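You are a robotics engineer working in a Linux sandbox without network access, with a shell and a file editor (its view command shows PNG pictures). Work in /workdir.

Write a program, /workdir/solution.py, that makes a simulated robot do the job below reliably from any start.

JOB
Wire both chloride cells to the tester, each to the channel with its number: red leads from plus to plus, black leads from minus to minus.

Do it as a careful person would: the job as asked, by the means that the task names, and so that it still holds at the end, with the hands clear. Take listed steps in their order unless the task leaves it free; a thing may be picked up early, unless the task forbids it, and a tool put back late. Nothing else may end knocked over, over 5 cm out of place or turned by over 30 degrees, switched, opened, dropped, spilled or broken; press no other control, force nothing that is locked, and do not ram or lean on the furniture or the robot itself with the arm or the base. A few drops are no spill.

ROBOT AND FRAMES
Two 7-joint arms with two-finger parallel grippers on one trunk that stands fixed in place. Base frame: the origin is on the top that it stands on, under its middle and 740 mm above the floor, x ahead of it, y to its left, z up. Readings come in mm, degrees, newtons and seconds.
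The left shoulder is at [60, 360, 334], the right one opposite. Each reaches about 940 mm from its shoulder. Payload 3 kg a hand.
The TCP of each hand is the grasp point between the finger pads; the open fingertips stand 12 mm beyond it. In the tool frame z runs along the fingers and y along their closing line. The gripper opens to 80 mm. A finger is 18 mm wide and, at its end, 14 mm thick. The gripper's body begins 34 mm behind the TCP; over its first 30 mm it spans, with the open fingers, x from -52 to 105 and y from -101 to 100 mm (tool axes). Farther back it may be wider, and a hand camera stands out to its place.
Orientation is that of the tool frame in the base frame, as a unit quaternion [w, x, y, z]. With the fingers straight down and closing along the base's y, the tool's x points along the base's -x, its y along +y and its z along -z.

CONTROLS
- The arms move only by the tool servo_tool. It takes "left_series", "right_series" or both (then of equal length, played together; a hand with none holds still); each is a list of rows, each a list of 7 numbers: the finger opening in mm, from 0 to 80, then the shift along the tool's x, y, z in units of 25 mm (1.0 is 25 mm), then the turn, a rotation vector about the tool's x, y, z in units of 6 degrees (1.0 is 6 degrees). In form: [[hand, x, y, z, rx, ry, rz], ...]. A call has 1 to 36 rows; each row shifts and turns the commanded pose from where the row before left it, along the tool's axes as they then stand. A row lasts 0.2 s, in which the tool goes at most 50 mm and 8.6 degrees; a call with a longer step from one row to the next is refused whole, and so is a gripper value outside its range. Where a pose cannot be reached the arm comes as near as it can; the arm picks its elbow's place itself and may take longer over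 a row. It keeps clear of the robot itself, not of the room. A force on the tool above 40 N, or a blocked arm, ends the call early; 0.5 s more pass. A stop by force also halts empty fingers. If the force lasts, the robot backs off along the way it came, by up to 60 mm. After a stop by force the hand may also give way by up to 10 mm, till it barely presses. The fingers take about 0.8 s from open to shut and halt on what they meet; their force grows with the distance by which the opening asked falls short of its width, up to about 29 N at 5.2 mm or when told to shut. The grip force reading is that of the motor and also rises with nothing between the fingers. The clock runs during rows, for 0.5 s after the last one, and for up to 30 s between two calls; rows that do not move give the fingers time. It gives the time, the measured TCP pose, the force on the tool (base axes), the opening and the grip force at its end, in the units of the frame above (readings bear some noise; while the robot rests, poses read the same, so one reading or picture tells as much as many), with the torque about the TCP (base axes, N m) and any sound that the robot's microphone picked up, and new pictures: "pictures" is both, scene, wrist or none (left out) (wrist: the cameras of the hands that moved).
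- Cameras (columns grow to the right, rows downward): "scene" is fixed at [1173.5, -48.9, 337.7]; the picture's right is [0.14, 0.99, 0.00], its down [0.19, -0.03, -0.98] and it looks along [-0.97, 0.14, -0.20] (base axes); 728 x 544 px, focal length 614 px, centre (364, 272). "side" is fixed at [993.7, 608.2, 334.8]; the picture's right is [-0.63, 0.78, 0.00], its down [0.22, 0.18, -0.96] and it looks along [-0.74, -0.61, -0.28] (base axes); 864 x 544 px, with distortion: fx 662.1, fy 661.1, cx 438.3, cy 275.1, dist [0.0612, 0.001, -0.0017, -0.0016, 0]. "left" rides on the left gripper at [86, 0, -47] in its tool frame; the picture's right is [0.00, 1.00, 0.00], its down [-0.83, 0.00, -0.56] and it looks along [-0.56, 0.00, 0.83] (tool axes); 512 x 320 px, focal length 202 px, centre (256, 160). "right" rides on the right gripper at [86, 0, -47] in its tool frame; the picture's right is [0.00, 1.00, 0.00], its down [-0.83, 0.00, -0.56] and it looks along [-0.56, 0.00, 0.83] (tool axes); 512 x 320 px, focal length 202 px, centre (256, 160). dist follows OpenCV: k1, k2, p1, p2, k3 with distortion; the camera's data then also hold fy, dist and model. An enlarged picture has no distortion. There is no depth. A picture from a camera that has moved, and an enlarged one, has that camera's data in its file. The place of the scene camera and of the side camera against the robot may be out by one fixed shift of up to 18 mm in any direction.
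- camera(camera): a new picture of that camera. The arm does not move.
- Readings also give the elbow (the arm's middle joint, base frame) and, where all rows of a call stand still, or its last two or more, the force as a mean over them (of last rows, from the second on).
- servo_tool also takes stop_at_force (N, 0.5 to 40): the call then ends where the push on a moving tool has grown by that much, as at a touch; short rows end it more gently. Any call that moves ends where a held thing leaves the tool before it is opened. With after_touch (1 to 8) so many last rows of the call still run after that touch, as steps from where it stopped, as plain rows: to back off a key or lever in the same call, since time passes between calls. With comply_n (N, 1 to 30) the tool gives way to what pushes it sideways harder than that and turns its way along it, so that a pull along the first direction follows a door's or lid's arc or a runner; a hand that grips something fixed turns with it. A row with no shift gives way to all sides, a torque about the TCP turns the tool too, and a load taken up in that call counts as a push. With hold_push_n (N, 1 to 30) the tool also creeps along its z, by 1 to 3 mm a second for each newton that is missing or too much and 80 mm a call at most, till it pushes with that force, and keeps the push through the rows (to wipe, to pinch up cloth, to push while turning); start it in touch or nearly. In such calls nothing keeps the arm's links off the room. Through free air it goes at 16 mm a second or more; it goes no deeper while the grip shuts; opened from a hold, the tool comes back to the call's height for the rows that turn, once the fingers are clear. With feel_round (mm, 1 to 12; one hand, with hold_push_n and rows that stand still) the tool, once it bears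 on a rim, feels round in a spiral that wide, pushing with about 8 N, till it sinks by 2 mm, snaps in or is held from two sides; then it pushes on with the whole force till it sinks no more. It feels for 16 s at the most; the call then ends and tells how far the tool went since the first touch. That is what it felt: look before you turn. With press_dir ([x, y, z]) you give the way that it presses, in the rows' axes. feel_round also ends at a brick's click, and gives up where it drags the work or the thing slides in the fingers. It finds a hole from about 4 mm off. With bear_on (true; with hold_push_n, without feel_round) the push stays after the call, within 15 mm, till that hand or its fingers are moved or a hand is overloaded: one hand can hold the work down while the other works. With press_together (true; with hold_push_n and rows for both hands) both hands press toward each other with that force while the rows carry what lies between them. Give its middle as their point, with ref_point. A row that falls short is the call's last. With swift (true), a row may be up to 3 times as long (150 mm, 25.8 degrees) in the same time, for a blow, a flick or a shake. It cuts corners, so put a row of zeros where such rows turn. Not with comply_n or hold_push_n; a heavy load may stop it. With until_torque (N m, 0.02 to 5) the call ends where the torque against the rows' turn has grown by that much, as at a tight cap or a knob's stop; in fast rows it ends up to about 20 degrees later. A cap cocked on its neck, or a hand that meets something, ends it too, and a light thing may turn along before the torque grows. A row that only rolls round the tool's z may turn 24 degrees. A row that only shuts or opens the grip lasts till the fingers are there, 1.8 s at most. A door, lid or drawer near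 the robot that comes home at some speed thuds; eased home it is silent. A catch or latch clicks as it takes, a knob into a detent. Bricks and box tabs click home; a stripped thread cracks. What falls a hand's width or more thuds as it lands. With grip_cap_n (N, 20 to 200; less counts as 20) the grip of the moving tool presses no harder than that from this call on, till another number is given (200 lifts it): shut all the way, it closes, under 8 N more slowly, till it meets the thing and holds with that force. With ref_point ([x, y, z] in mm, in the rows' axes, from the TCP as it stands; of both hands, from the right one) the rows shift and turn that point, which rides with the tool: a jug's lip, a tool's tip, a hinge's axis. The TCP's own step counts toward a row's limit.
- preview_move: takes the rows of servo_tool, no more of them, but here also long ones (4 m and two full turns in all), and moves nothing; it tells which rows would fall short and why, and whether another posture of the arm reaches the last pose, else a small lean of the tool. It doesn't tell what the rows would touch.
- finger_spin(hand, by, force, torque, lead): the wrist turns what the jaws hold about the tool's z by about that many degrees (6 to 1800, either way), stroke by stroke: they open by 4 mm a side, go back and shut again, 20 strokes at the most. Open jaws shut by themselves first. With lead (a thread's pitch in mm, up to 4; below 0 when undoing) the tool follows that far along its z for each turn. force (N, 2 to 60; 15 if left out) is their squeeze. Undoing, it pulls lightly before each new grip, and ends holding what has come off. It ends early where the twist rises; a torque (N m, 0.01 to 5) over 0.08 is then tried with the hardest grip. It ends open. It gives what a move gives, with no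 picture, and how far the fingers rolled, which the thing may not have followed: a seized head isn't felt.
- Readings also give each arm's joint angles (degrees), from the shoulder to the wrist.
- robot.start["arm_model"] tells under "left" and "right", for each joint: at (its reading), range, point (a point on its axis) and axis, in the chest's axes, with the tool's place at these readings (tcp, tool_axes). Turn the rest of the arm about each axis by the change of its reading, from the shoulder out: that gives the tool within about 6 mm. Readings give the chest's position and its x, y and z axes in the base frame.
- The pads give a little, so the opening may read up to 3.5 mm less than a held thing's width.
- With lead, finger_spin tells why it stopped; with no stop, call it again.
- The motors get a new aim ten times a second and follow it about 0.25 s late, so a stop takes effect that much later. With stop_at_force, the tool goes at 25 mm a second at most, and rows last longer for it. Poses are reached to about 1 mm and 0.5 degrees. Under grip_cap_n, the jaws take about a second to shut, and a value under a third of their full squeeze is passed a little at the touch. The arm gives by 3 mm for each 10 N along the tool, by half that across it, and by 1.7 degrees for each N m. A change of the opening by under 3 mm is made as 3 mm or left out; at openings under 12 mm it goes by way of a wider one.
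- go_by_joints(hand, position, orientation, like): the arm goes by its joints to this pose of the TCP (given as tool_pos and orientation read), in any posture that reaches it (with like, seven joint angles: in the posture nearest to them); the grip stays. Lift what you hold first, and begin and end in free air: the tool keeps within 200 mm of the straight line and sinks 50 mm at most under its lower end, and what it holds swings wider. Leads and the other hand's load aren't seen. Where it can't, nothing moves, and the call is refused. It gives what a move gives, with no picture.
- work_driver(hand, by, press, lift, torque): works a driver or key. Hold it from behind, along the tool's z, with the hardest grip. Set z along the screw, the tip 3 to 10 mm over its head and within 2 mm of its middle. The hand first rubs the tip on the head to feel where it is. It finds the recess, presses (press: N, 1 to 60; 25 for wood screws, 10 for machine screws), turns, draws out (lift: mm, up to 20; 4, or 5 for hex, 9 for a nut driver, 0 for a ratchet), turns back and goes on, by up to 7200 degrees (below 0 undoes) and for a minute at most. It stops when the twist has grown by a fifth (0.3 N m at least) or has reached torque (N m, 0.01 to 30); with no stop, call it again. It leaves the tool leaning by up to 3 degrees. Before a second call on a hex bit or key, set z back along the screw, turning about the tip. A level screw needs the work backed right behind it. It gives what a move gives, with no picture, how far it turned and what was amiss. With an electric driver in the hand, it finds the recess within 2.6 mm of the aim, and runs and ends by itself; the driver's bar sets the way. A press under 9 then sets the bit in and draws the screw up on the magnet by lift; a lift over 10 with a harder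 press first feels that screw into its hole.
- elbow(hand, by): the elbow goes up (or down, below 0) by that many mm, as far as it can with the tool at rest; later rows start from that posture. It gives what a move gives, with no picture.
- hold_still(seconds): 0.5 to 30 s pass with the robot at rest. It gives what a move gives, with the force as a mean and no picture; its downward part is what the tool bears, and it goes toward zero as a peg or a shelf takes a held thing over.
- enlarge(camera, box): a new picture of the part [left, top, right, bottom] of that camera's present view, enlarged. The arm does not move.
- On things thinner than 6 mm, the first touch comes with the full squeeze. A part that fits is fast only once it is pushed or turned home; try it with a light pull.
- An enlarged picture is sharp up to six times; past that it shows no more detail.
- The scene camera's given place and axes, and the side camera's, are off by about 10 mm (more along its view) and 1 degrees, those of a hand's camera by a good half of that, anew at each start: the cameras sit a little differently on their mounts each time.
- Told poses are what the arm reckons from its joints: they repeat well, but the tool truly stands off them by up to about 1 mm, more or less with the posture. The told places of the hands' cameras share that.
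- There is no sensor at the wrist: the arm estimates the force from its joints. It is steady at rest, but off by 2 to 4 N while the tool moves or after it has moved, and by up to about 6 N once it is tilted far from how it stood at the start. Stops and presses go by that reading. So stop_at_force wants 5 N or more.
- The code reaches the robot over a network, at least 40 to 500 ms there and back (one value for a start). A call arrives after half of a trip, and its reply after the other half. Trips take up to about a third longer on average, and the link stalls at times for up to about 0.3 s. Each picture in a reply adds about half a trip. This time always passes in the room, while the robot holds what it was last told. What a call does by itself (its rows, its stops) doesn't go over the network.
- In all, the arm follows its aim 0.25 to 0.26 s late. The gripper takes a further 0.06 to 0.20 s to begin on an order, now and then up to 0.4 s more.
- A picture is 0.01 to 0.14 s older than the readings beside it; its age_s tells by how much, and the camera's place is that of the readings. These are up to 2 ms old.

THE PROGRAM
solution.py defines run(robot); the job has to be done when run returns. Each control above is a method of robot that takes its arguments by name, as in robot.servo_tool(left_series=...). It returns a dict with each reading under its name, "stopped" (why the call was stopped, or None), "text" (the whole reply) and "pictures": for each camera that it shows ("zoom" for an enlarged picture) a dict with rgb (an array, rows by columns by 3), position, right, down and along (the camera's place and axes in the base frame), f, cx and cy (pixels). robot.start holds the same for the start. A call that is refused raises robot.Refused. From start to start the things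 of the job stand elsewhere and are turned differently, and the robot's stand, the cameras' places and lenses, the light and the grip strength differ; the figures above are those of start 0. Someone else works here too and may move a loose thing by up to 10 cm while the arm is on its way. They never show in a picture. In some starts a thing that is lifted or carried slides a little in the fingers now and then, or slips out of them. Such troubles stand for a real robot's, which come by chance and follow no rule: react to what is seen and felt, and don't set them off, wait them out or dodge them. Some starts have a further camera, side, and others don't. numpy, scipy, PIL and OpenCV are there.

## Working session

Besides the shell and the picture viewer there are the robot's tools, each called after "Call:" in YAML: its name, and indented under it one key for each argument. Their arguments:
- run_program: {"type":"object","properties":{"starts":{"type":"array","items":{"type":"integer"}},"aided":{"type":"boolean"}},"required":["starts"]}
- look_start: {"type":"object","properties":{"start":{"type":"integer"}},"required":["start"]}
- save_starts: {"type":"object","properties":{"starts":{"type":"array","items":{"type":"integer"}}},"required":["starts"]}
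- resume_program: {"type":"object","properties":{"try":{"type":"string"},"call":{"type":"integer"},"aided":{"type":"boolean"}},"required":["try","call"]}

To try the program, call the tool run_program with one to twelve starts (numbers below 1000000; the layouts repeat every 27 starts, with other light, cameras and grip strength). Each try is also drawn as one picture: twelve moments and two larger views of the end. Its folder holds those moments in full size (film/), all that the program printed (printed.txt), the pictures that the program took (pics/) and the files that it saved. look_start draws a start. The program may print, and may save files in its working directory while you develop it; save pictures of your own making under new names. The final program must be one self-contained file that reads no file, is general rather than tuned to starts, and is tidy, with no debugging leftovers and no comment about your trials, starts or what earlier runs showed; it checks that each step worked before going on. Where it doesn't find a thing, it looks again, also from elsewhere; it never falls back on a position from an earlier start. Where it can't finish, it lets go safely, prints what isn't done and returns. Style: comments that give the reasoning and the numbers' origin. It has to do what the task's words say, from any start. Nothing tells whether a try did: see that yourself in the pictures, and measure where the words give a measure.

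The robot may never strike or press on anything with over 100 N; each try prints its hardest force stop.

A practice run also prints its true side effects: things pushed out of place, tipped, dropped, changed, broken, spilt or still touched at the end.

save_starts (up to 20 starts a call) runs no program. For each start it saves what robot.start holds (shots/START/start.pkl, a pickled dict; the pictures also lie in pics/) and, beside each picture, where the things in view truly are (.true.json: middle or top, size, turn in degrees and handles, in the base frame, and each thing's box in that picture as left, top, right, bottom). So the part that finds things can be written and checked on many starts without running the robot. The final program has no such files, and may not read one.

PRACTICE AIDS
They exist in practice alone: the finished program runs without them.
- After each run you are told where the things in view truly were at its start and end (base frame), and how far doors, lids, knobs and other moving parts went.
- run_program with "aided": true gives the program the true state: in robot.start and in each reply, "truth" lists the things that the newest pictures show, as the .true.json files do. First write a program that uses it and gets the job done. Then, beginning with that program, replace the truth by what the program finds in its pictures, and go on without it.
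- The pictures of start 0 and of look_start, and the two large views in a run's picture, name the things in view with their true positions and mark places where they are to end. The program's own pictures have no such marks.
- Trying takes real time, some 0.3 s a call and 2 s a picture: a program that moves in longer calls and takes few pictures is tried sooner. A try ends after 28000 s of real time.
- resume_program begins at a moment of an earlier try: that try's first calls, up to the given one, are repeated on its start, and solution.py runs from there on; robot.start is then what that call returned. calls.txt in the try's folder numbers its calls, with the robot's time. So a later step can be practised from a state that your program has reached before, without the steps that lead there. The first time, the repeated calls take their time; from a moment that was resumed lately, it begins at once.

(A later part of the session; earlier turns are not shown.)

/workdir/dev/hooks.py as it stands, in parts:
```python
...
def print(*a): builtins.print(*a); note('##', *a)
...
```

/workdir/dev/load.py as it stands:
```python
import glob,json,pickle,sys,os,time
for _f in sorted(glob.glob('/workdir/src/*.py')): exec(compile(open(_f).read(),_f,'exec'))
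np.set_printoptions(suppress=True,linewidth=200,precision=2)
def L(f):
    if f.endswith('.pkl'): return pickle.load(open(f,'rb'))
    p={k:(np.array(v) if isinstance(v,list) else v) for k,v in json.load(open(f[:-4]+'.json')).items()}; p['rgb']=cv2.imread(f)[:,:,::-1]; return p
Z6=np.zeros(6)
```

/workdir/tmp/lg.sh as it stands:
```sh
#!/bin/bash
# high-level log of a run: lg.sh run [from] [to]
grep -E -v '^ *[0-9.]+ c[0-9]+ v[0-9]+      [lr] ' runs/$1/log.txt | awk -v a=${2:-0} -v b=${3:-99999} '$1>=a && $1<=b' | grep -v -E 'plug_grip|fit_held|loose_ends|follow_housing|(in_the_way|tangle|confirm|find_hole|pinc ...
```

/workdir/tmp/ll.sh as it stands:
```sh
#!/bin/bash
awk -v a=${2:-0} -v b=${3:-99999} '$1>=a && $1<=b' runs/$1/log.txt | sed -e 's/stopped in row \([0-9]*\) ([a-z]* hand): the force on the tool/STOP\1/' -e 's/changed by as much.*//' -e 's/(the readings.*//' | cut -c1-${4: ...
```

```bash
cd /workdir; ls runs/026_start58 | grep -v -E '^(v|m)[0-9]' ; cat runs/026_start58/printed.txt | tail -30 | cut -c1-300; cat dev/hooks.py
```

```text
calls.txt
film
film.png
log.txt
pics
printed.txt
solution.py
connect: the fingers did not get hold of the lead
connect: the fingers did not get hold of the lead
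connect: the fingers did not get hold of the lead
connect: the fingers did not get hold of the lead
connect: the fingers did not get hold of the lead
connect: the fingers did not get hold of the lead
Both cells are wired to their channels.


# ---- development hooks
import pickle, sys, time as _time, builtins
np.set_printoptions(suppress=True, precision=1, linewidth=250)
_n = [0]; _t = [0.0]; _calls = [0]
_log = open('log.txt', 'w', buffering=1)
def note(*a): builtins.print(f'{_t[0]:6.1f} c{_calls[0]} v{_n[0]}', *a, file=_log)
def print(*a): builtins.print(*a); note('##', *a)
_call = Arm.call
def _call2(self, control, **k):
    try: r = _call(self, control, **k)
    except Trouble as e: note('   REFUSED', e); raise
    _calls[0] += 1
    if 'time_s' in r and f'{self.name}_tool_pos' in r:
        _t[0] = r['time_s']; old = self.reading; self.reading = r; p = self.pose
        f = sys._getframe(1); names = []
        while f and len(names) < 4: names.append(f.f_code.co_name); f = f.f_back
        note('    ', self.name[0], '<'.join(n for n in names if n not in ('play', 'wrapped')), len(k.get(self.name + '_series', [])), p.position, f'y{p.yaw:.1f} l{p.lean:.1f} w{self.width} F', self.read('contact_force'), r.get('stopped') or '', r.get('heard') or '')
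        self.reading = old
    return r
Arm.call = _call2
_look = Arm.look
def _look2(self, at=None, zoom=1.0):
    v = _look(self, at, zoom); _n[0] += 1
    tag = sys._getframe(1).f_code.co_name
    pickle.dump(dict(rgb=v.rgb.astype(np.uint8), f=v.f, cx=v.centre[0], cy=v.centre[1], position=v.told[0], right=v.told[1][:, 0], down=v.told[1][:, 1], along=v.told[1][:, 2],
                     mount=self.mount.copy(), tool=self.pose.position, axes=self.axes, width=self.width, time=self.reading['time_s'], at=at,
                     housings=[(h.build is TESTER, h.pose.copy()) for h in _job[0].housings] if _job else None), open(f'v{_n[0]:03d}_{tag}.pkl', 'wb'))
    return v
Arm.look = _look2
_job = []
def _show(x):
    if isinstance(x, Plug): return f'Plug({x.colour[0]} {x.front[:2]} {x.yaw:.0f} s{x.score:.2f})'
    if isinstance(x, Pose): return f'Pose({x.position} y{x.yaw:.0f} l{x.lean:.0f})'
    if isinstance(x, Grip): return f'Grip({_show(x.pose)} b{x.back:.0f} y{x.yaw:.0f} p{x.pull:.0f})'
    if isinstance(x, Crossing): return f'X({x.upper.colour} on top at {x.place}{" LINKED" * x.linked})'
    if isinstance(x, Port): return x.name
    if isinstance(x, Wire): return 'Wire(' + x.ports[0].name + ')'
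    if isinstance(x, Housing): return f'H{x.pose}'
    if isinstance(x, (list, tuple)): return '[' + ', '.join(map(_show, x)) + ']'
    if isinstance(x, BenchMap): return ''
    if isinstance(x, (float, np.floating)): return f'{x:.1f}'
    if isinstance(x, View): return 'view'
    if isinstance(x, Arm): return x.name
    if callable(x): return ''
    return str(x)
def _wrap(cls, name):
    fn = getattr(cls, name) if cls else globals()[name]
    def wrapped(*a, **k):
        if cls and not _job: _job.append(a[0])
        shown = _show(a[1:] if cls else a)
        try: r = fn(*a, **k)
        except Trouble as e: note(name, shown, '!!', e); raise
        note(name, shown, '->', _show(r)); return r
    wrapped.__name__ = name
    if cls: setattr(cls, name, wrapped)
    else: globals()[name] = wrapped
for _name in 'survey find_cell drag relocate find_lead plug_grip tug_grip pinch free_place tug hover_look follow_housing line_up find_hole push_home inspect lay_back confirm push_again draw_out in_the_way put_back work lift_off reel_in choose tangle'.split():
    if hasattr(Job, _name): _wrap(Job, _name)
for _name in 'fit_held calibrate'.split(): _wrap(None, _name)
_le = Job.loose_ends
def _le2(self, bench, wire):
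    r = _le(self, bench, wire)
    im = np.full((*bench.SIZE, 3), 255.); im -= bench.ink['black'][..., None] * 255; im -= bench.ink['red'][..., None] * [255, 255, 0]
    im = (im.clip(0, 255) * (.8 + .2 * bench.seen[..., None])).astype(np.uint8)
    P = lambda x: tuple(int(v) for v in (x[:2] - bench.ORIGIN)[::-1])
    for p in r: cv2.arrowedLine(im, P(p.at(30)), P(p.at(-18)), (255, 120, 0), 2)
    c = np.flatnonzero(bench.seen.any(0))
    cv2.imwrite(f'm{_n[0]:03d}.png', im[60:560, c[0]:c[-1]])
    note('loose_ends', _show([bench, wire, r]))
    return r
Job.loose_ends = _le2
```

```bash
cd /workdir; ls runs/026_start58/pics | tail -5; f=$(ls runs/026_start58/pics/*.true.json 2>/dev/null | tail -1); echo $f; [ -n "$f" ] && head -c 1500 $f; echo; ls shots | head -30; ls shots/0/pics; head -c 1500 $(ls shots/0/pics/*.true.json | head -1); grep -n "def gap_at" -A28 src/*.py
```

```text
433_zoom.png
435_right.json
435_right.png
436_zoom.json
436_zoom.png


0
1
10
11
12
13
14
15
16
17
18
19
2
3
4
5
6
7
8
9
000_left.json
000_left.png
000_left.true.json
000_right.json
000_right.png
000_right.true.json
000_scene.json
000_scene.png
000_scene.true.json
000_side.json
000_side.png
000_side.true.json
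{"time_s": 0.0, "things": [{"name": "black lead", "centre": [509.0, -234.0, 3.0], "corners": [[426.0, -179.0, 7.0], [435.0, -302.0, 7.0], [551.0, -272.0, 2.0], [551.0, -192.0, 2.0]], "top_z": 7.0}, {"name": "black plug", "centre": [408.0, -304.0, 7.0], "size": [13.0, 13.0, 58.0], "yaw": 94.0, "tilt": 90, "foot_top_z": [0.0, 13.0]}, {"name": "black plug", "centre": [399.0, -181.0, 7.0], "size": [13.0, 13.0, 58.0], "yaw": 94.0, "tilt": 90, "foot_top_z": [0.0, 13.0]}, {"name": "red lead", "centre": [492.0, 121.0, 4.0], "corners": [[393.0, 141.0, 7.0], [449.0, 31.0, 7.0], [543.0, 98.0, 6.0], [513.0, 174.0, 2.0]], "top_z": 7.0, "box": [93, 0, 196, 73]}, {"name": "red plug", "centre": [425.0, 19.0, 7.0], "size": [13.0, 13.0, 58.0], "yaw": 116.0, "tilt": 90, "foot_top_z": [0.0, 13.0]}, {"name": "red plug", "centre": [369.0, 129.0, 7.0], "size": [13.0, 13.0, 58.0], "yaw": 117.0, "tilt": 90, "foot_top_z": [0.0, 13.0]}, {"name": "black lead", "centre": [551.0, 26.0, 3.0], "corners": [[470.0, 85.0, 7.0], [474.0, -39.0, 7.0], [591.0, -14.0, 2.0], [595.0, 66.0, 2.0]], "top_z": 7.0, "box": [56, 21, 153, 104]}, {"name": "black plug", "centre": [447.0, -40.0, 7.0], "size": [13.0, 13.0, 58.0], "yaw": 92.0, "tilt": 90, "foot_top_z": [0.0, 13.0], "box": [40, 0, 59, 23]}, {"name": "black plug", "centre": [443.0, 84.0, 7.0], "size": [13.0, 13.0, 58.0], "yaw": 92.0, "tilt": 90, "foot_top_z": [0.0, 13.0], "box": [122, 0, 135, 21]}, {"name": "red lead", "centre": [534.0, 419.0, 3.0], "corners": [[43src/c_leads.py:82:def gap_at(view, seated):
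src/c_leads.py-83-    """How far the plug in a socket stands proud of the pose seated, or None if none is there.
src/c_leads.py-84-
src/c_leads.py-85-    The front rim is lost against the disc of the same colour, so the rear rim is sought.
src/c_leads.py-86-    """
src/c_leads.py-87-    gaps = np.arange(-3.0, PIN, 0.25)
src/c_leads.py-88-    contrasts = []
src/c_leads.py-89-    for gap in gaps:
src/c_leads.py-90-        _, pixels, normals = plug_outline(view, seated.at(gap), seated.yaw)
src/c_leads.py-91-        step = 0.8 * view.f / length(seated.front - view.position) * normals[REAR_RIM]
src/c_leads.py-92-        inside, outside = (sample(view.light, pixels[REAR_RIM] + way * step) for way in (-1, 1))
src/c_leads.py-93-        contrasts.append(np.mean((outside - inside) / (outside + inside + 0.01)))
src/c_leads.py-94-    gap = float(gaps[np.argmax(contrasts)])
src/c_leads.py-95-    there = colour_at(view, Plug(seated.colour, seated.at(gap + 12), seated.yaw)) == seated.colour
src/c_leads.py-96-    return gap if there and max(contrasts) > 0.15 else None
src/c_leads.py-97-
src/c_leads.py-98-
src/c_leads.py-99-@dataclass
src/c_leads.py-100-class Crossing:
src/c_leads.py-101-    """Where the cords of two lying plugs cross, before either meets any other."""
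src/c_leads.py-102-    upper: Plug
src/c_leads.py-103-    lower: Plug
src/c_leads.py-104-    place: np.ndarray
src/c_leads.py-105-    linked: bool             # further on they cross again, with the other one on top
src/c_leads.py-106-
src/c_leads.py-107-    def bearing(self, point):
src/c_leads.py-108-        """Degrees from the lower plug as seen from the crossing, counted toward the upper plug."""
src/c_leads.py-109-        lower, upper, point = (yaw_of(p[:2] - self.place) for p in (self.lower.at(-PIN), self.upper.at(-PIN), point))
src/c_leads.py-110-        return wrap(point - lower) * np.sign(wrap(upper - lower))
```

```bash
cd /workdir; tmp/lg.sh 026_start58 210 400 200
```

```text
 214.8 c125 v40 find_lead [Wire(cell 1 plus)] -> [, [Plug(r [383.5 -96. ] -30 s0.98)]]
 214.8 c125 v40 tangle [, Plug(r [383.5 -96. ] -30 s0.98)] -> X(black on top at [ 492.5 -175.9])
 214.8 c125 v40 choose [, Wire(cell 1 plus), [Plug(r [383.5 -96. ] -30 s0.98)], None] -> Plug(r [383.5 -96. ] -30 s0.98)
 218.2 c127 v41 hover_look [, Plug(r [383.5 -96. ] -30 s0.98)] -> [Plug(r [386.6 -96.1] -29 s1.00), True]
 218.2 c127 v41 tangle [, Plug(r [386.6 -96.1] -29 s1.00)] -> X(black on top at [ 493.  -176.4])
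 220.3 c129 v42 hover_look [, Plug(b [ 396.8 -127.4] -24 s0.92)] -> [Plug(b [ 398.1 -128.8] -23 s1.00), True]
 220.3 c129 v42 tug_grip [, Wire(channel 2 minus), Plug(b [ 398.1 -128.8] -23 s1.00)] -> Grip(Pose([ 387.1 -126.3   15. ] y-23 l40) b-12 y-0 p0)
 220.3 c129 v42 free_place [, Wire(channel 2 minus), [386.6 -96.1   6.5], Grip(Pose([ 387.1 -126.3   15. ] y-23 l40) b-12 y-0 p0), ] -> Pose([412.8 -54.1  15. ] y-0 l40)
 227.2 c133 v42 pinch [Pose([ 387.1 -126.3   15. ] y-23 l40)] !! the fingers did not get hold of the lead
 227.2 c133 v42 lift_off [, X(black on top at [ 493.  -176.4])] !! the fingers did not get hold of the lead
 227.2 c133 v42 ## connect: the fingers did not get hold of the lead
 231.9 c137 v44 find_lead [Wire(cell 1 plus)] -> [, [Plug(r [388.4 -92.7] -36 s0.96)]]
 231.9 c137 v44 tangle [, Plug(r [388.4 -92.7] -36 s0.96)] -> X(black on top at [ 489.8 -174.9])
 231.9 c137 v44 choose [, Wire(cell 1 plus), [Plug(r [388.4 -92.7] -36 s0.96)], None] -> Plug(r [388.4 -92.7] -36 s0.96)
 235.6 c139 v45 hover_look [, Plug(r [388.4 -92.7] -36 s0.96)] -> [Plug(r [389.1 -92.3] -33 s1.00), True]
 235.6 c139 v45 tangle [, Plug(r [389.1 -92.3] -33 s1.00)] -> X(black on top at [ 490.7 -175.1])
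 237.9 c141 v46 hover_look [, Plug(b [ 396.8 -127.4] -24 s0.96)] -> [Plug(b [ 397.2 -132.9] -17 s1.00), True]
 237.9 c141 v46 tug_grip [, Wire(channel 2 minus), Plug(b [ 397.2 -132.9] -17 s1.00)] -> Grip(Pose([ 417.8 -141.5   14.4] y13 l20) b26 y0 p0)
 237.9 c141 v46 free_place [, Wire(channel 2 minus), [389.1 -92.3   6.5], Grip(Pose([ 417.8 -141.5   14.4] y13 l20) b26 y0 p0), ] -> Pose([445.6 -50.3  14.4] y0 l20)
 245.8 c145 v46 pinch [Pose([ 417.8 -141.5   14.4] y13 l20)] !! the fingers did not get hold of the lead
 245.8 c145 v46 lift_off [, X(black on top at [ 490.7 -175.1])] !! the fingers did not get hold of the lead
 245.8 c145 v46 ## connect: the fingers did not get hold of the lead
 251.1 c149 v48 find_lead [Wire(cell 1 plus)] -> [, [Plug(r [386.4 -90.7] -36 s0.97)]]
 251.1 c149 v48 tangle [, Plug(r [386.4 -90.7] -36 s0.97)] -> X(black on top at [ 490.4 -175.2])
 251.1 c149 v48 choose [, Wire(cell 1 plus), [Plug(r [386.4 -90.7] -36 s0.97)], None] -> Plug(r [386.4 -90.7] -36 s0.97)
 254.7 c151 v49 hover_look [, Plug(r [386.4 -90.7] -36 s0.97)] -> [Plug(r [389.5 -91.5] -34 s1.00), True]
 254.7 c151 v49 tangle [, Plug(r [389.5 -91.5] -34 s1.00)] -> X(black on top at [ 490.3 -175.5])
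 257.0 c153 v50 hover_look [, Plug(b [ 396.8 -129.4] -24 s0.93)] -> [Plug(b [ 397.1 -133.3] -18 s1.00), True]
 257.0 c153 v50 tug_grip [, Wire(channel 2 minus), Plug(b [ 397.1 -133.3] -18 s1.00)] -> Grip(Pose([ 409.9 -139.7   14.4] y12 l20) b18 y0 p0)
 257.0 c153 v50 free_place [, Wire(channel 2 minus), [389.5 -91.5   6.5], Grip(Pose([ 409.9 -139.7   14.4] y12 l20) b18 y0 p0), ] -> Pose([437.6 -49.5  14.4] y0 l20)
 265.3 c157 v50 pinch [Pose([ 409.9 -139.7   14.4] y12 l20)] !! the fingers did not get hold of the lead
 265.3 c157 v50 lift_off [, X(black on top at [ 490.3 -175.5])] !! the fingers did not get hold of the lead
 265.3 c157 v50 ## connect: the fingers did not get hold of the lead
 270.1 c161 v52 find_lead [Wire(cell 1 plus)] -> [, [Plug(r [390.4 -90.7] -36 s0.97)]]
 270.1 c161 v52 tangle [, Plug(r [390.4 -90.7] -36 s0.97)] -> X(black on top at [ 489.3 -174.8])
 270.1 c161 v52 choose [, Wire(cell 1 plus), [Plug(r [390.4 -90.7] -36 s0.97)], None] -> Plug(r [390.4 -90.7] -36 s0.97)
 273.6 c163 v53 hover_look [, Plug(r [390.4 -90.7] -36 s0.97)] -> [Plug(r [390.2 -89.3] -35 s1.00), True]
 273.6 c163 v53 tangle [, Plug(r [390.2 -89.3] -35 s1.00)] -> X(black on top at [ 490.  -175.3])
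 275.9 c165 v54 hover_look [, Plug(b [ 396.8 -129.4] -24 s0.94)] -> [Plug(b [ 398.2 -134.9] -18 s0.94), True]
 275.9 c165 v54 tug_grip [, Wire(channel 2 minus), Plug(b [ 398.2 -134.9] -18 s0.94)] -> Grip(Pose([ 387.  -133.3   15. ] y-18 l40) b-12 y0 p0)
 275.9 c165 v54 free_place [, Wire(channel 2 minus), [390.2 -89.3   6.5], Grip(Pose([ 387.  -133.3   15. ] y-18 l40) b-12 y0 p0), ] -> Pose([412.8 -47.3  15. ] y0 l40)
 284.0 c169 v54 pinch [Pose([ 387.  -133.3   15. ] y-18 l40)] !! the fingers did not get hold of the lead
 284.0 c169 v54 lift_off [, X(black on top at [ 490.  -175.3])] !! the fingers did not get hold of the lead
 284.0 c169 v54 ## connect: the fingers did not get hold of the lead
 288.8 c173 v56 find_lead [Wire(cell 1 plus)] -> [, [Plug(r [389.4 -89.5] -42 s0.98)]]
 288.8 c173 v56 tangle [, Plug(r [389.4 -89.5] -42 s0.98)] -> X(black on top at [ 463.  -155.7])
 288.8 c173 v56 choose [, Wire(cell 1 plus), [Plug(r [389.4 -89.5] -42 s0.98)], None] -> Plug(r [389.4 -89.5] -42 s0.98)
 292.4 c175 v57 hover_look [, Plug(r [389.4 -89.5] -42 s0.98)] -> [Plug(r [391.4 -89.5] -42 s1.00), True]
 292.4 c175 v57 tangle [, Plug(r [391.4 -89.5] -42 s1.00)] -> X(black on top at [ 465.2 -155.3])
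 295.2 c177 v58 hover_look [, Plug(b [ 396.2 -128.9] -18 s0.91)] -> [Plug(b [ 398.2 -132.9] -18 s0.91), True]
 295.2 c177 v58 tug_grip [, Wire(channel 2 minus), Plug(b [ 398.2 -132.9] -18 s0.91)] -> Grip(Pose([ 420.  -137.7   14.4] y-48 l20) b26 y0 p0)
 295.2 c177 v58 free_place [, Wire(channel 2 minus), [391.4 -89.5   6.5], Grip(Pose([ 420.  -137.7   14.4] y-48 l20) b26 y0 p0), ] -> Pose([431.6 -47.5  14.4] y0 l20)
 303.7 c181 v58 pinch [Pose([ 420.  -137.7   14.4] y-48 l20)] !! the fingers did not get hold of the lead
 303.7 c181 v58 lift_off [, X(black on top at [ 465.2 -155.3])] !! the fingers did not get hold of the lead
 303.7 c181 v58 ## connect: the fingers did not get hold of the lead
 309.5 c185 v60 find_lead [Wire(cell 1 plus)] -> [, [Plug(r [391.4 -91.5] -42 s0.96)]]
 309.5 c185 v60 choose [, Wire(cell 1 plus), [Plug(r [391.4 -91.5] -42 s0.96)], None] -> Plug(r [391.4 -91.5] -42 s0.96)
 312.9 c187 v61 hover_look [, Plug(r [391.4 -91.5] -42 s0.96)] -> [Plug(r [392.8 -89.6] -43 s1.00), True]
 312.9 c187 v61 tangle [, Plug(r [392.8 -89.6] -43 s1.00)] -> X(black on top at [ 466.2 -155.6])
 315.5 c189 v62 hover_look [, Plug(b [ 398.8 -125.4] -24 s0.90)] -> [Plug(b [ 399.4 -126.6] -23 s1.00), True]
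 315.5 c189 v62 tug_grip [, Wire(channel 2 minus), Plug(b [ 399.4 -126.6] -23 s1.00)] -> Grip(Pose([ 389.9 -120.4   15. ] y-23 l40) b-12 y-0 p0)
 315.5 c189 v62 free_place [, Wire(channel 2 minus), [392.8 -89.6   6.5], Grip(Pose([ 389.9 -120.4   15. ] y-23 l40) b-12 y-0 p0), ] -> Pose([398.8 -47.6  15. ] y-0 l40)
 322.4 c193 v62 pinch [Pose([ 389.9 -120.4   15. ] y-23 l40)] !! the fingers did not get hold of the lead
 322.4 c193 v62 lift_off [, X(black on top at [ 466.2 -155.6])] !! the fingers did not get hold of the lead
 322.4 c193 v62 ## connect: the fingers did not get hold of the lead
 341.2 c205 v65 drag [H[273.5 112.7  -5.5], H[289.7 126.9   3.5]] -> None
 344.0 c207 v66 find_lead [Wire(channel 2 minus)] -> [, [Plug(b [483.5  -2. ] -30 s0.97), Plug(b [ 400.8 -127.4] -24 s0.89)]]
 344.0 c207 v66 tangle [, Plug(b [ 400.8 -127.4] -24 s0.89)] -> X(black on top at [ 468.1 -157.8])
 344.0 c207 v66 tangle [, Plug(b [ 400.8 -127.4] -24 s0.89)] -> X(black on top at [ 468.1 -157.8])
 344.0 c207 v66 in_the_way [, Wire(channel 2 minus), Plug(b [483.5  -2. ] -30 s0.97), [Plug(b [483.5  -2. ] -30 s0.97), Plug(b [ 400.8 -127.4] -24 s0.89)]] -> Plug(r [387.8  91.6] -12 s0.98)
 344.0 c207 v66 tangle [, Plug(b [ 400.8 -127.4] -24 s0.89)] -> X(black on top at [ 468.1 -157.8])
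 344.0 c207 v66 in_the_way [, Wire(channel 2 minus), Plug(b [ 400.8 -127.4] -24 s0.89), [Plug(b [483.5  -2. ] -30 s0.97), Plug(b [ 400.8 -127.4] -24 s0.89)]] -> Plug(r [401.7 -81.4] -54 s1.00)
 344.0 c207 v66 choose [, Wire(channel 2 minus), [Plug(b [483.5  -2. ] -30 s0.97), Plug(b [ 400.8 -127.4] -24 s0.89)], None] -> Plug(b [483.5  -2. ] -30 s0.97)
 344.0 c207 v66 tangle [, Plug(b [ 400.8 -127.4] -24 s0.89)] -> X(black on top at [ 468.1 -157.8])
 344.0 c207 v66 in_the_way [, Wire(channel 2 minus), Plug(b [483.5  -2. ] -30 s0.97), [Plug(b [483.5  -2. ] -30 s0.97), Plug(b [ 400.8 -127.4] -24 s0.89)]] -> Plug(r [387.8  91.6] -12 s0.98)
 350.7 c209 v67 find_lead [Wire(channel 2 plus)] -> [, [Plug(r [389.8  91.6] -12 s1.00), Plug(r [418.2 215.1] -18 s0.97)]]
 350.7 c209 v67 choose [, Wire(channel 2 plus), [Plug(r [389.8  91.6] -12 s1.00), Plug(r [418.2 215.1] -18 s0.97)], Plug(r [387.8  91.6] -12 s0.98)] -> Plug(r [389.8  91.6] -12 s1.00)
 357.0 c211 v68 hover_look [, Plug(r [389.8  91.6] -12 s1.00)] -> [Plug(r [388.6  94.2] -15 s1.00), True]
 374.8 c218 v70 line_up [channel 2 plus, [13.4 -0.2 22.7]] -> [13.6  0.4 22.9]
```

```bash
cd /workdir; tmp/ll.sh 026_start58 220 323 170 | grep -E "nudge<pinch|grip<pinch|travel<pinch"; echo;  tmp/ll.sh 026_start85 220 380 170 | grep -E "nudge<pinch|grip<pinch|tug_grip" | cut -c1-170; cat tmp/view.py; cat dev/bench.py; ls runs/026_start58/v04[0-9]* runs/026_start58/v05*
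```

```text
 222.9 c130 v42      r move<travel<pinch 5 [ 387.6 -126.1   26.8] y-23.0 l40.3 w11.8 F [ 1.4  0.7 -0.4]  
 224.3 c131 v42      r nudge<pinch 8 [ 387.5 -126.    25.4] y-23.0 l40.2 w11.8 F [1.1 0.4 1.2] STOP3 
 241.3 c142 v46      r move<travel<pinch 9 [ 417.5 -141.2   27.1] y12.7 l20.2 w23.9 F [ 1.5  1.1 -0.9]  
 242.8 c143 v46      r nudge<pinch 8 [ 417.  -141.    21.7] y12.6 l20.2 w23.9 F [ 0.1 -0.6 -0.7] STOP4 
 260.9 c154 v50      r move<travel<pinch 9 [ 409.6 -138.5   26.8] y11.8 l20.3 w23.6 F [ 2.2 -0.5 -0.6]  
 262.5 c155 v50      r nudge<pinch 8 [ 409.8 -138.9   21.8] y11.8 l20.2 w23.6 F [ 0.6  0.5 -1.6] STOP5 
 279.0 c166 v54      r move<travel<pinch 5 [ 387.3 -133.4   26.8] y-18.3 l40.0 w11.4 F [ 0.7  0.9 -1.7]  
 280.6 c167 v54      r nudge<pinch 8 [ 386.6 -133.3   20.6] y-18.3 l40.1 w11.4 F [0.9 0.5 0.8] STOP5 
 299.2 c178 v58      r move<travel<pinch 9 [ 420.1 -137.    26.3] y-47.8 l20.0 w24.3 F [ 0.7  0.3 -0.9]  
 300.9 c179 v58      r nudge<pinch 8 [ 420.2 -137.9   18.8] y-47.7 l19.9 w24.3 F [ 1.3 -1.1 -1.1] STOP5 
 318.2 c190 v62      r move<travel<pinch 5 [ 390.  -120.1   27. ] y-23.1 l40.5 w11.8 F [ 1.1 -0.5 -0.7]  
 319.4 c191 v62      r nudge<pinch 8 [ 389.9 -120.2   25.2] y-23.2 l40.4 w11.8 F [ 0.9 -0.7  0.8] STOP3 

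 249.6 c142 v44 tug_grip [, Wire(channel 2 minus), Plug(b [ 394.8 -127.4] -24 s0.95)] -> Grip(Pose([ 383.8 -124.7   15. ] y-24 l40) b-12 y0 p0)
 253.8 c144 v44      r nudge<pinch 8 [ 383.4 -124.8   24. ] y-24.0 l40.1 w12.0 F [ 0.3 -1.6  0.4] STOP3 
 267.8 c154 v48 tug_grip [, Wire(channel 2 minus), Plug(b [ 395.5 -127.5] -24 s1.00)] -> Grip(Pose([ 415.  -138.4   14.4] y6 l20) b26 y0 p0)
 272.9 c156 v48      r nudge<pinch 8 [ 415.5 -138.9   24.2] y6.4 l20.2 w24.0 F [ 0.7 -2.   2.5] STOP4 
 287.3 c166 v52 tug_grip [, Wire(channel 2 minus), Plug(b [ 395.9 -127.7] -24 s1.00)] -> Grip(Pose([ 408.  -135.5   14.4] y6 l20) b18 y0 p0)
 292.2 c168 v52      r nudge<pinch 8 [ 409.2 -134.8   27.1] y6.1 l19.8 w24.5 F [ 0.8 -3.   1.6] STOP3 
 306.4 c178 v56 tug_grip [, Wire(channel 2 minus), Plug(b [ 395.4 -127.6] -24 s1.00)] -> Grip(Pose([ 415.8 -135.6   14.4] y-39 l20) b26 y-0 p0)
 311.7 c180 v56      r nudge<pinch 8 [ 416.5 -135.5   18.3] y-39.4 l19.9 w23.5 F [ 1.  -1.4  2.3] STOP7 
 326.6 c190 v60 tug_grip [, Wire(channel 2 minus), Plug(b [ 396.2 -127.6] -25 s1.00)] -> Grip(Pose([ 415.4 -137.9   14.4] y-10 l20) b26 y-0 p0)
 331.4 c192 v60      r nudge<pinch 8 [ 416.2 -137.2   21.9] y-10.2 l19.9 w24.0 F [ 1.  -1.5  1. ] STOP5 
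 346.2 c202 v64 tug_grip [, Wire(channel 2 minus), Plug(b [ 394.8 -127.4] -24 s0.97)] -> Grip(Pose([ 402.9 -130.6   15. ] y6 l40) b8 y0 p0)
 350.9 c204 v64      r nudge<pinch 8 [ 403.  -130.5   26.4] y6.2 l40.0 w24.2 F [-0.1 -2.7  2.3] STOP3 
import pickle,cv2,numpy as np,sys
out=sys.argv[1]; cols=int(sys.argv[2]); ims=[]
for f in sys.argv[3:]:
    if f.endswith('.pkl'): im=pickle.load(open(f,'rb'))['rgb'][:,:,::-1].copy()
    else: im=cv2.imread(f)
    cv2.putText(im,f.split('/')[-1],(5,15),0,0.5,(0,255,255),1)
    ims.append(im)
H=max(i.shape[0] for i in ims); W=max(i.shape[1] for i in ims)
ims=[cv2.copyMakeBorder(i,0,H-i.shape[0],0,W-i.shape[1],0) for i in ims]
while len(ims)%cols: ims.append(ims[0]*0)
cv2.imwrite(out,np.vstack([np.hstack(ims[i:i+cols]) for i in range(0,len(ims),cols)]))
exec(open('/workdir/dev/load.py').read())
class FakeArm(Arm):
    def __init__(s,p): s.p=p
    pose=property(lambda s: Pose(s.p['tool'], wrap(yaw_of(s.p['axes'][:,1])-90), float(np.degrees(np.arctan2(s.p['axes'][2,0],-s.p['axes'][2,2])))))
    width=property(lambda s: s.p['width'])
def bench_of(run,*ns):
    b=BenchMap()
    for n in ns:
        p=L(glob.glob(f'/workdir/runs/{run}/v{n:03d}_*.pkl')[0]); v=View(p,p['mount'])
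        hs=[Housing(TESTER if t else CELL,q) for t,q in p['housings']]
        hid=FakeArm(p).finger_shadows()+[h.place(corners(np.array(lo)-2,np.array(hi)+2)) for h in hs for lo,hi in h.blocks()]
        b.add(v,hid)
    return b
def paint(b):
    im=np.full((*b.SIZE,3),255.); im-=b.ink['black'][...,None]*255; im-=b.ink['red'][...,None]*[255,255,0]
    return (im.clip(0,255)*(.8+.2*b.seen[...,None])).astype(np.uint8)
def crop(im,b,pt,r=90,k=3):
    i,j=(np.array(pt[:2])-b.ORIGIN).astype(int); im=cv2.copyMakeBorder(im,r,r,r,r,0)
    return cv2.resize(im[i:i+2*r,j:j+2*r],None,fx=k,fy=k,interpolation=cv2.INTER_NEAREST)
runs/026_start58/v040_map_bench.pkl
runs/026_start58/v041_hover_look.pkl
runs/026_start58/v042_hover_look.pkl
runs/026_start58/v043_face_view.pkl
runs/026_start58/v044_map_bench.pkl
runs/026_start58/v045_hover_look.pkl
runs/026_start58/v046_hover_look.pkl
runs/026_start58/v047_face_view.pkl
runs/026_start58/v048_map_bench.pkl
runs/026_start58/v049_hover_look.pkl
runs/026_start58/v050_hover_look.pkl
runs/026_start58/v051_face_view.pkl
runs/026_start58/v052_map_bench.pkl
runs/026_start58/v053_hover_look.pkl
runs/026_start58/v054_hover_look.pkl
runs/026_start58/v055_face_view.pkl
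runs/026_start58/v056_map_bench.pkl
runs/026_start58/v057_hover_look.pkl
runs/026_start58/v058_hover_look.pkl
runs/026_start58/v059_face_view.pkl
```

```bash
cd /workdir; sed -n 98,301p src/c_leads.py
```

```text
@dataclass
class Crossing:
    """Where the cords of two lying plugs cross, before either meets any other."""
    upper: Plug
    lower: Plug
    place: np.ndarray
    linked: bool             # further on they cross again, with the other one on top

    def bearing(self, point):
        """Degrees from the lower plug as seen from the crossing, counted toward the upper plug."""
        lower, upper, point = (yaw_of(p[:2] - self.place) for p in (self.lower.at(-PIN), self.upper.at(-PIN), point))
        return wrap(point - lower) * np.sign(wrap(upper - lower))

    def hooks(self, plug, aim):
        """Whether carrying a plug of the lower lead to this aim would wind its cord round the other.

        That happens if it passes over the upper plug, or lifts the upper cord right behind it.
        """
        beyond = self.bearing(aim) > self.bearing(self.upper.at(-PIN))
        if plug is self.lower:
            return beyond or length(self.place - plug.front[:2]) < 2 * (BODY + BOOT)
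        return plug.colour == self.lower.colour and not beyond


class BenchMap:
    """Pictures laid flat on the bench, a millimetre to a pixel, as red and black ink."""
    LEVEL = 5.0              # between the axes of a lying cord and a lying plug
    ORIGIN = np.array([130.0, -760.0])
    SIZE = (640, 1520)       # all that the hands can reach in front of the arms' bases
    STEP = 5.0               # of a traced cord

    def __init__(self):
        self.views = []
        self.detail, self.seen, self.redness = np.zeros((3, *self.SIZE), np.float32)
        self.ink = dict(zip(COLOURS, np.zeros((2, *self.SIZE), np.float32)))

    @staticmethod
    def detail_of(view, points):
        """Pixels to the millimetre, less for a slanting ray, which shows cords too thick."""
        return view.f * view.position[2] ** 2 / length(points - view.position) ** 3

    def add(self, view, hidden):
        """Take over what this picture shows best; hidden lists convex solids by their corners."""
        points = grid(*(o + np.arange(n) + 0.5 for o, n in zip(self.ORIGIN, self.SIZE)), [self.LEVEL])
        points = points.reshape(*self.SIZE, 3)
        pixels = view.project(points)
        free = np.ones(view.rgb.shape[:2], np.uint8)
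        for corners in hidden:
            hull = cv2.convexHull(view.project(corners).clip(-5000, 5000).astype(np.int32))
            cv2.fillConvexPoly(free, hull, 0)
        detail = self.detail_of(view, points) * sample(free, pixels, 0) * view.shows(pixels, 1)
        sharp = cv2.GaussianBlur(view.balanced(), (0, 0), 0.5 * view.f / view.position[2])
        flat = cv2.remap(sharp, (pixels - 0.5).astype(np.float32), None, cv2.INTER_CUBIC,
                         borderMode=cv2.BORDER_REPLICATE)
        # Closing with a square wider than two plugs leaves the bare bench and its broad shadows.
        bare = cv2.morphologyEx(cv2.GaussianBlur(flat[..., 1], (0, 0), 2), cv2.MORPH_CLOSE, np.ones((33, 33)))
        r, g, _ = cv2.split(flat / np.maximum(bare, 0.15)[..., None])
        # Against the bench, red has an excess of 0.5, black a green of 0.3 and shadow of 0.75.
        inks = {"red": ramp(excess(r, g), 0.12, 0.34), "black": ramp(g, 0.72, 0.52) * ramp(excess(r, g), 0.16, 0.08)}
        better = detail > self.detail
        for colour, ink in inks.items():     # closing fills the streak of gloss on a plug
            self.ink[colour][better] = cv2.morphologyEx(ink, cv2.MORPH_CLOSE, np.ones((3, 3)))[better]
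        self.detail[better], self.seen[better], self.redness[better] = detail[better], 1, np.maximum(r - g, 0)[better]
        self.views.append(view)

    def value(self, image, points):
        return sample(image, (points[..., :2] - self.ORIGIN)[..., ::-1])

    def cover(self, image, point, yaw, backs, sides):
        """The square millimetres that an image covers of a rectangle along a plug."""
        points = point[:2] + grid(np.arange(*backs), np.arange(*sides)) @ turn("z", yaw)[:2, :2].T
        return float(self.value(image, points).sum())

    def foreign(self, plug):
        """An image of all that lies about, except this plug and the first half of its cord."""
        def draw(canvas, points, value, width):
            pixels = np.int32(np.array(points)[:, :2] - self.ORIGIN)[:, ::-1]
            return cv2.polylines(canvas, [pixels], False, value, width)

        image, body = np.minimum(sum(self.ink.values()), 1), [plug.at(0), plug.at(BODY + BOOT)]
        draw(image, [plug.at(-PIN), plug.at(0)], 0.0, 6)
        draw(image, body, 0.0, 17)
        draw(image, self.follow(plug)[0][0], 0.0, 10)
        # What reaches no further than 14 mm from the plug's axis is its own shadow.
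        blots = cv2.connectedComponents(np.uint8(image > 0.1))[1]
        image *= np.isin(blots, blots[draw(np.ones(self.SIZE, np.uint8), body, 0, 28) > 0])
        for other in self.others(plug):      # bright pins leave no ink
            draw(image, [other.at(0), other.at(-PIN)], 1.0, 4)
        return image

    def others(self, plug):
        return [other for colour in COLOURS for other in self.plugs(colour)
                if other.score > CLEAR and (colour != plug.colour or length(other.at(15) - plug.at(15)) > 8)]

    def plugs(self, colour):
        """The lying plugs of this colour, the clearest first."""
        ink = self.ink[colour]
        # Points as (behind the body's middle, sideways), with the ink due there and a weight:
        # both halves of the body and the boot are inked; beside them and ahead nothing is.
        parts = ((grid([-12, -8, -4, 0], [-4.5, 0, 4.5]), 1, 2), (grid([0, 4, 8, 12], [-4.5, 0, 4.5]), 1, 2),
                 (grid([18, 22, 26, 30], [0]), 1, 1), (grid(np.arange(-12, 13, 6), [-11, 11]), 0, 1.5),
                 (grid([24, 28], [-7, 7]), 0, 0.7), (grid([-19, -22], [-5, 5]), 0, 1),
                 (grid([-38, -42, -46], [-2, 0, 2]), 0, 0.7))
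        whole = cv2.erode(self.seen, np.ones((15, 15)))
        middles = np.argwhere((cv2.blur(ink, (9, 9)) * whole)[::2, ::2] > 0.55) * 2 + self.ORIGIN + 0.5
        yaws = np.arange(-180, 180, 6)
        scores = np.zeros((len(middles), len(yaws)))
        for (column, yaw), (points, due, weight) in itertools.product(enumerate(yaws), parts):
            places = middles[:, None] + points @ turn("z", yaw)[:2, :2].T
            fits = (1 - np.abs(self.value(ink, places) - due)) * (0.5 + 0.5 * self.value(self.seen, places))
            scores[:, column] += weight * fits.mean(1) / sum(part[2] for part in parts)
        plugs = []
        for row in np.argsort(-scores.max(1)):
            yaw, score = float(yaws[scores[row].argmax()]), scores[row].max()
            plug = Plug(colour, np.array([*middles[row], BODY_RADIUS]) - BODY / 2 * heading(yaw), yaw, score)
            if score > LIKELY and all(length(plug.at(b) - other.at(a)) > 10 for other in plugs
                                    for a in (5, 15, 25, 35) for b in (10, 20)):
                plugs.append(plug)
        return plugs

    def follow(self, plug):
        """Beam search along the first half of a plug's cord: paths, end headings and costs."""
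        # A seated plug is above the bench and shows on the map where the ray through it lands.
        view = max(self.views, key=lambda v: self.detail_of(v, plug.at(BODY) * [1, 1, 0]))
        boot, beyond = (view.at_height(view.project(plug.at(BODY + BOOT + d)), self.LEVEL) for d in (0, 5))
        bends = np.array([-20, -11, -5, 0, 5, 11, 20])
        paths, costs = boot[None, None, :2], np.zeros(1)
        yaws = np.array([plug.yaw + wrap(yaw_of(beyond - boot) - plug.yaw)])
        ink = cv2.GaussianBlur(self.ink[plug.colour], (0, 0), 1.0)
        for _ in range(round(CORD / 2 / self.STEP)):
            parents = np.repeat(np.arange(len(yaws)), len(bends))
            bend = np.tile(bends, len(yaws))
            yaws = yaws[parents] + bend
            ends = paths[parents, -1] + self.STEP * np.c_[np.cos(np.radians(yaws)), np.sin(np.radians(yaws))]
            blank = 1 - np.minimum(1.8 * self.value(ink, ends), 1)
            # A hidden stretch is neither for nor against a path.
            costs = costs[parents] + np.where(self.value(self.seen, ends) > 0.5, blank, 0.3) + (bend / 35) ** 2
            order = np.argsort(costs)
            cells = np.c_[ends / 2.5, yaws / 10][order].round().astype(int) @ [1 << 24, 1 << 12, 1]
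            keep = order[np.sort(np.unique(cells, return_index=True)[1])[:700]]
            paths = np.concatenate([paths[parents[keep]], ends[keep, None]], 1)
            yaws, costs = yaws[keep], costs[keep]
        return paths, yaws, costs

    def course(self, plug):
        """A lying plug and the first half of its cord, as points a millimetre apart."""
        points = np.vstack([plug.front[:2], self.follow(plug)[0][0]])
        along = np.r_[0, np.cumsum(length(np.diff(points, axis=0)))]
        return np.c_[tuple(np.interp(np.arange(along[-1]), along, values) for values in points.T)]

    def red_on_top(self, course, at):
        """Whether a red lead lies on a black one so far along its course, or None if in doubt.

        Blur spreads red over a black cord but keeps its sum across the cord.  That falls
        below half of the usual where the red cord is covered, and stays above 0.7 on top.
        """
        across = np.gradient(course, axis=0)[:, None, ::-1] * [1, -1] * np.arange(-8, 9)[:, None]
        widths = np.interp(np.arange(len(course)), [BODY, BODY + BOOT], [2 * BODY_RADIUS, 4])
        redness = self.value(self.redness, course[:, None] + across).sum(1) / widths
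        stretch = slice(max(at - 4, 0), at + 8)
        share = redness[stretch].min() / max(np.median(redness), 0.01)
        return None if 0.5 < share < 0.7 or self.value(self.seen, course[stretch]).min() < 0.99 else bool(share > 0.5)

    def crossing(self, plug):
        """The first crossing of a plug's cord with that of a plug of the other colour, or None."""
        own, found = self.course(plug), []
        for other in (other for other in self.others(plug) if other.colour != plug.colour):
            # How far along either course they meet; a slanting crossing is up to 15 mm long.
            meetings = np.argwhere(length(own[:, None] - self.course(other)) < 1.0)
            if len(meetings) and meetings[0, 1] < meetings[:, 1].min() + 15:
                found.append(dict(zip((plug.colour, other.colour), zip((plug, other), meetings.T))))
        if not found:
            return None
        first = min(found, key=lambda ends: ends[plug.colour][1][0])
        (red, meetings), (black, _) = first["red"], first["black"]
        course = self.course(red)
        on_top, *later = (self.red_on_top(course, at) for at in (meetings[0], *meetings[meetings > meetings[0] + 20][:1]))
        if on_top is None:
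            return None
        return Crossing(*((red, black) if on_top else (black, red)), course[meetings[0]], later == [not on_top])

    def pairs(self, plugs):
        """Which of these plugs (of one colour) share a cord, as pairs of indices.

        Two traced halves are one cord if they meet head on.  The cost counts steps without
        ink: a cord in full view has under 10, two strange halves have 30 and more.
        """
        halves = [self.follow(plug) for plug in plugs]
        joins = []
        for i, j in itertools.combinations(range(len(plugs)), 2):
            (paths_a, yaws_a, costs_a), (paths_b, yaws_b, costs_b) = halves[i], halves[j]
            gap = paths_b[None, :, -1] - paths_a[:, None, -1]
            ahead = np.c_[np.cos(np.radians(yaws_a)), np.sin(np.radians(yaws_a))][:, None]
            along = np.sum(gap * ahead, -1)
            aside = length(gap - along[..., None] * ahead)
            kink = wrap(yaws_b[None] - yaws_a[:, None] + 180)
            misfit = np.sqrt((along / 10) ** 2 + (aside / 5) ** 2 + (kink / 20) ** 2)
            joins.append((float(np.min(costs_a[:, None] + costs_b[None] + misfit)), i, j))
        pairs = []
        for cost, i, j in sorted(joins):
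            if cost < 19 and not any({i, j} & set(pair) for pair in pairs):
                pairs.append((i, j))
        return pairs
```

```bash
cd /workdir; python tmp/view.py tmp/v.png 2 runs/026_start58/v040*.pkl runs/026_start58/v042*.pkl runs/026_start58/v046*.pkl runs/026_start85/v044*.pkl; python -c "
import cv2; print(cv2.imread('tmp/v.png').shape)"
```

```text
(640, 1024, 3)
```

View /workdir/tmp/v.png

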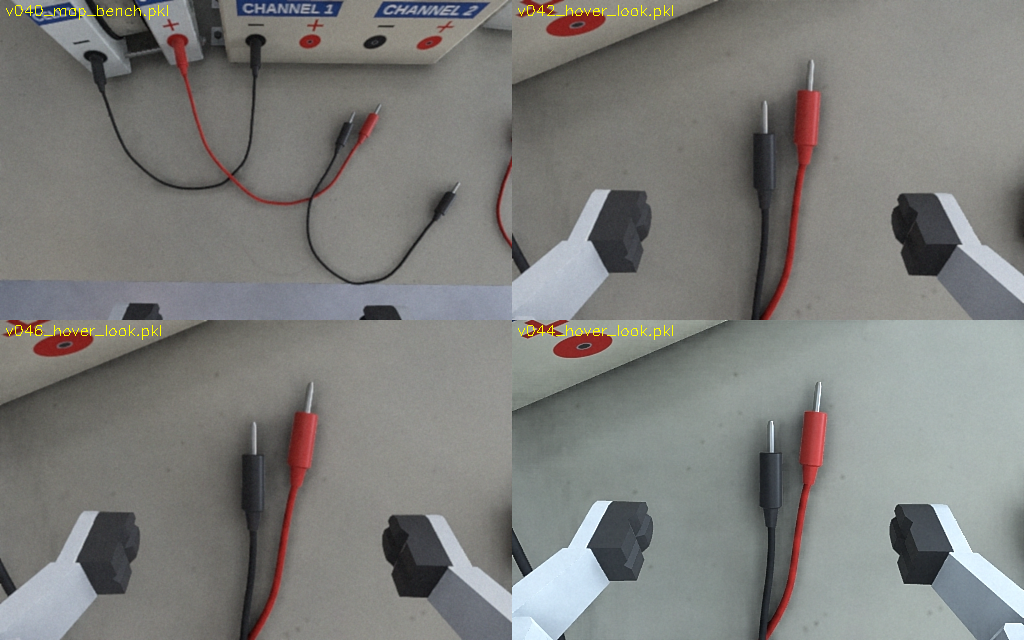

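```bash
cd /workdir; grep -n -E "stopped" runs/02[346]_start*/log.txt | grep -v "changed by as much" | grep -v "held thing" | cut -c1-330 | head -20
```

```text
runs/023_start2/log.txt:661: 876.5 c421 v124      r move<let_go<pinch 4 [623.2 -96.7  17.5] y-92.1 l40.1 w19.0 F [-1.2  0.3  0.1] stopped in row 3 (right hand): the force on the tool passed its limit at 42 N (the readings are from after the stop); the commanded pose is now the measured one 
runs/023_start2/log.txt:662: 876.5 c421 v124 pinch [Pose([616.9 -93.9  15. ] y-91 l40)] !! the right hand was stopped: stopped in row 3 (right hand): the force on the tool passed its limit at 42 N (the readings are from after the stop); the commanded pose is now the measured one
runs/023_start2/log.txt:663: 876.5 c421 v124 tug [, Wire(cell 1 plus), Plug(r [621.  -86.2] -121 s1.00)] !! the right hand was stopped: stopped in row 3 (right hand): the force on the tool passed its limit at 42 N (the readings are from after the stop); the commanded pose is now the measured one
runs/023_start2/log.txt:664: 876.5 c421 v124 ## connect: the right hand was stopped: stopped in row 3 (right hand): the force on the tool passed its limit at 42 N (the readings are from after the stop); the commanded pose is now the measured one
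runs/023_start2/log.txt:805:1059.7 c518 v164      r nudge<pinch 8 [ 469.8 -251.3   14.5] y17.5 l19.9 w24.4 F [-1.  -1.1  1.8] stopped in row 7 (right hand): the force on the tool passed its limit at 40 N (the readings are from after the stop); the commanded pose is now the measured one 
runs/023_start34/log.txt:128: 175.5 c105 v35      r nudge<pinch 8 [ 467.  -114.3   14.9] y-70.3 l40.0 w24.3 F [-0.3 -2.4  0.9] stopped in row 8 (right hand): the force on the tool passed its limit at 40 N (the readings are from after the stop); the commanded pose is now the measured one 
runs/024_start54/log.txt:230: 308.8 c160 v49      l nudge<pinch 8 [478.8  -3.8  14.8] y91.2 l39.9 w24.5 F [-0.5  1.1  3.3] stopped in row 7 (left hand): the force on the tool passed its limit at 40 N (the readings are from after the stop); the commanded pose is now the measured one 
runs/026_start85/log.txt:195: 254.8 c145 v44      r grip<let_go<pinch 3 [ 383.6 -125.3   25.6] y-24.0 l40.1 w24.0 F [ 0.1 -1.8  2.5] stopped in row 1 (right hand): the force on the tool passed its limit at 40 N (the readings are from after the stop); the commanded pose is now the measured one 
```

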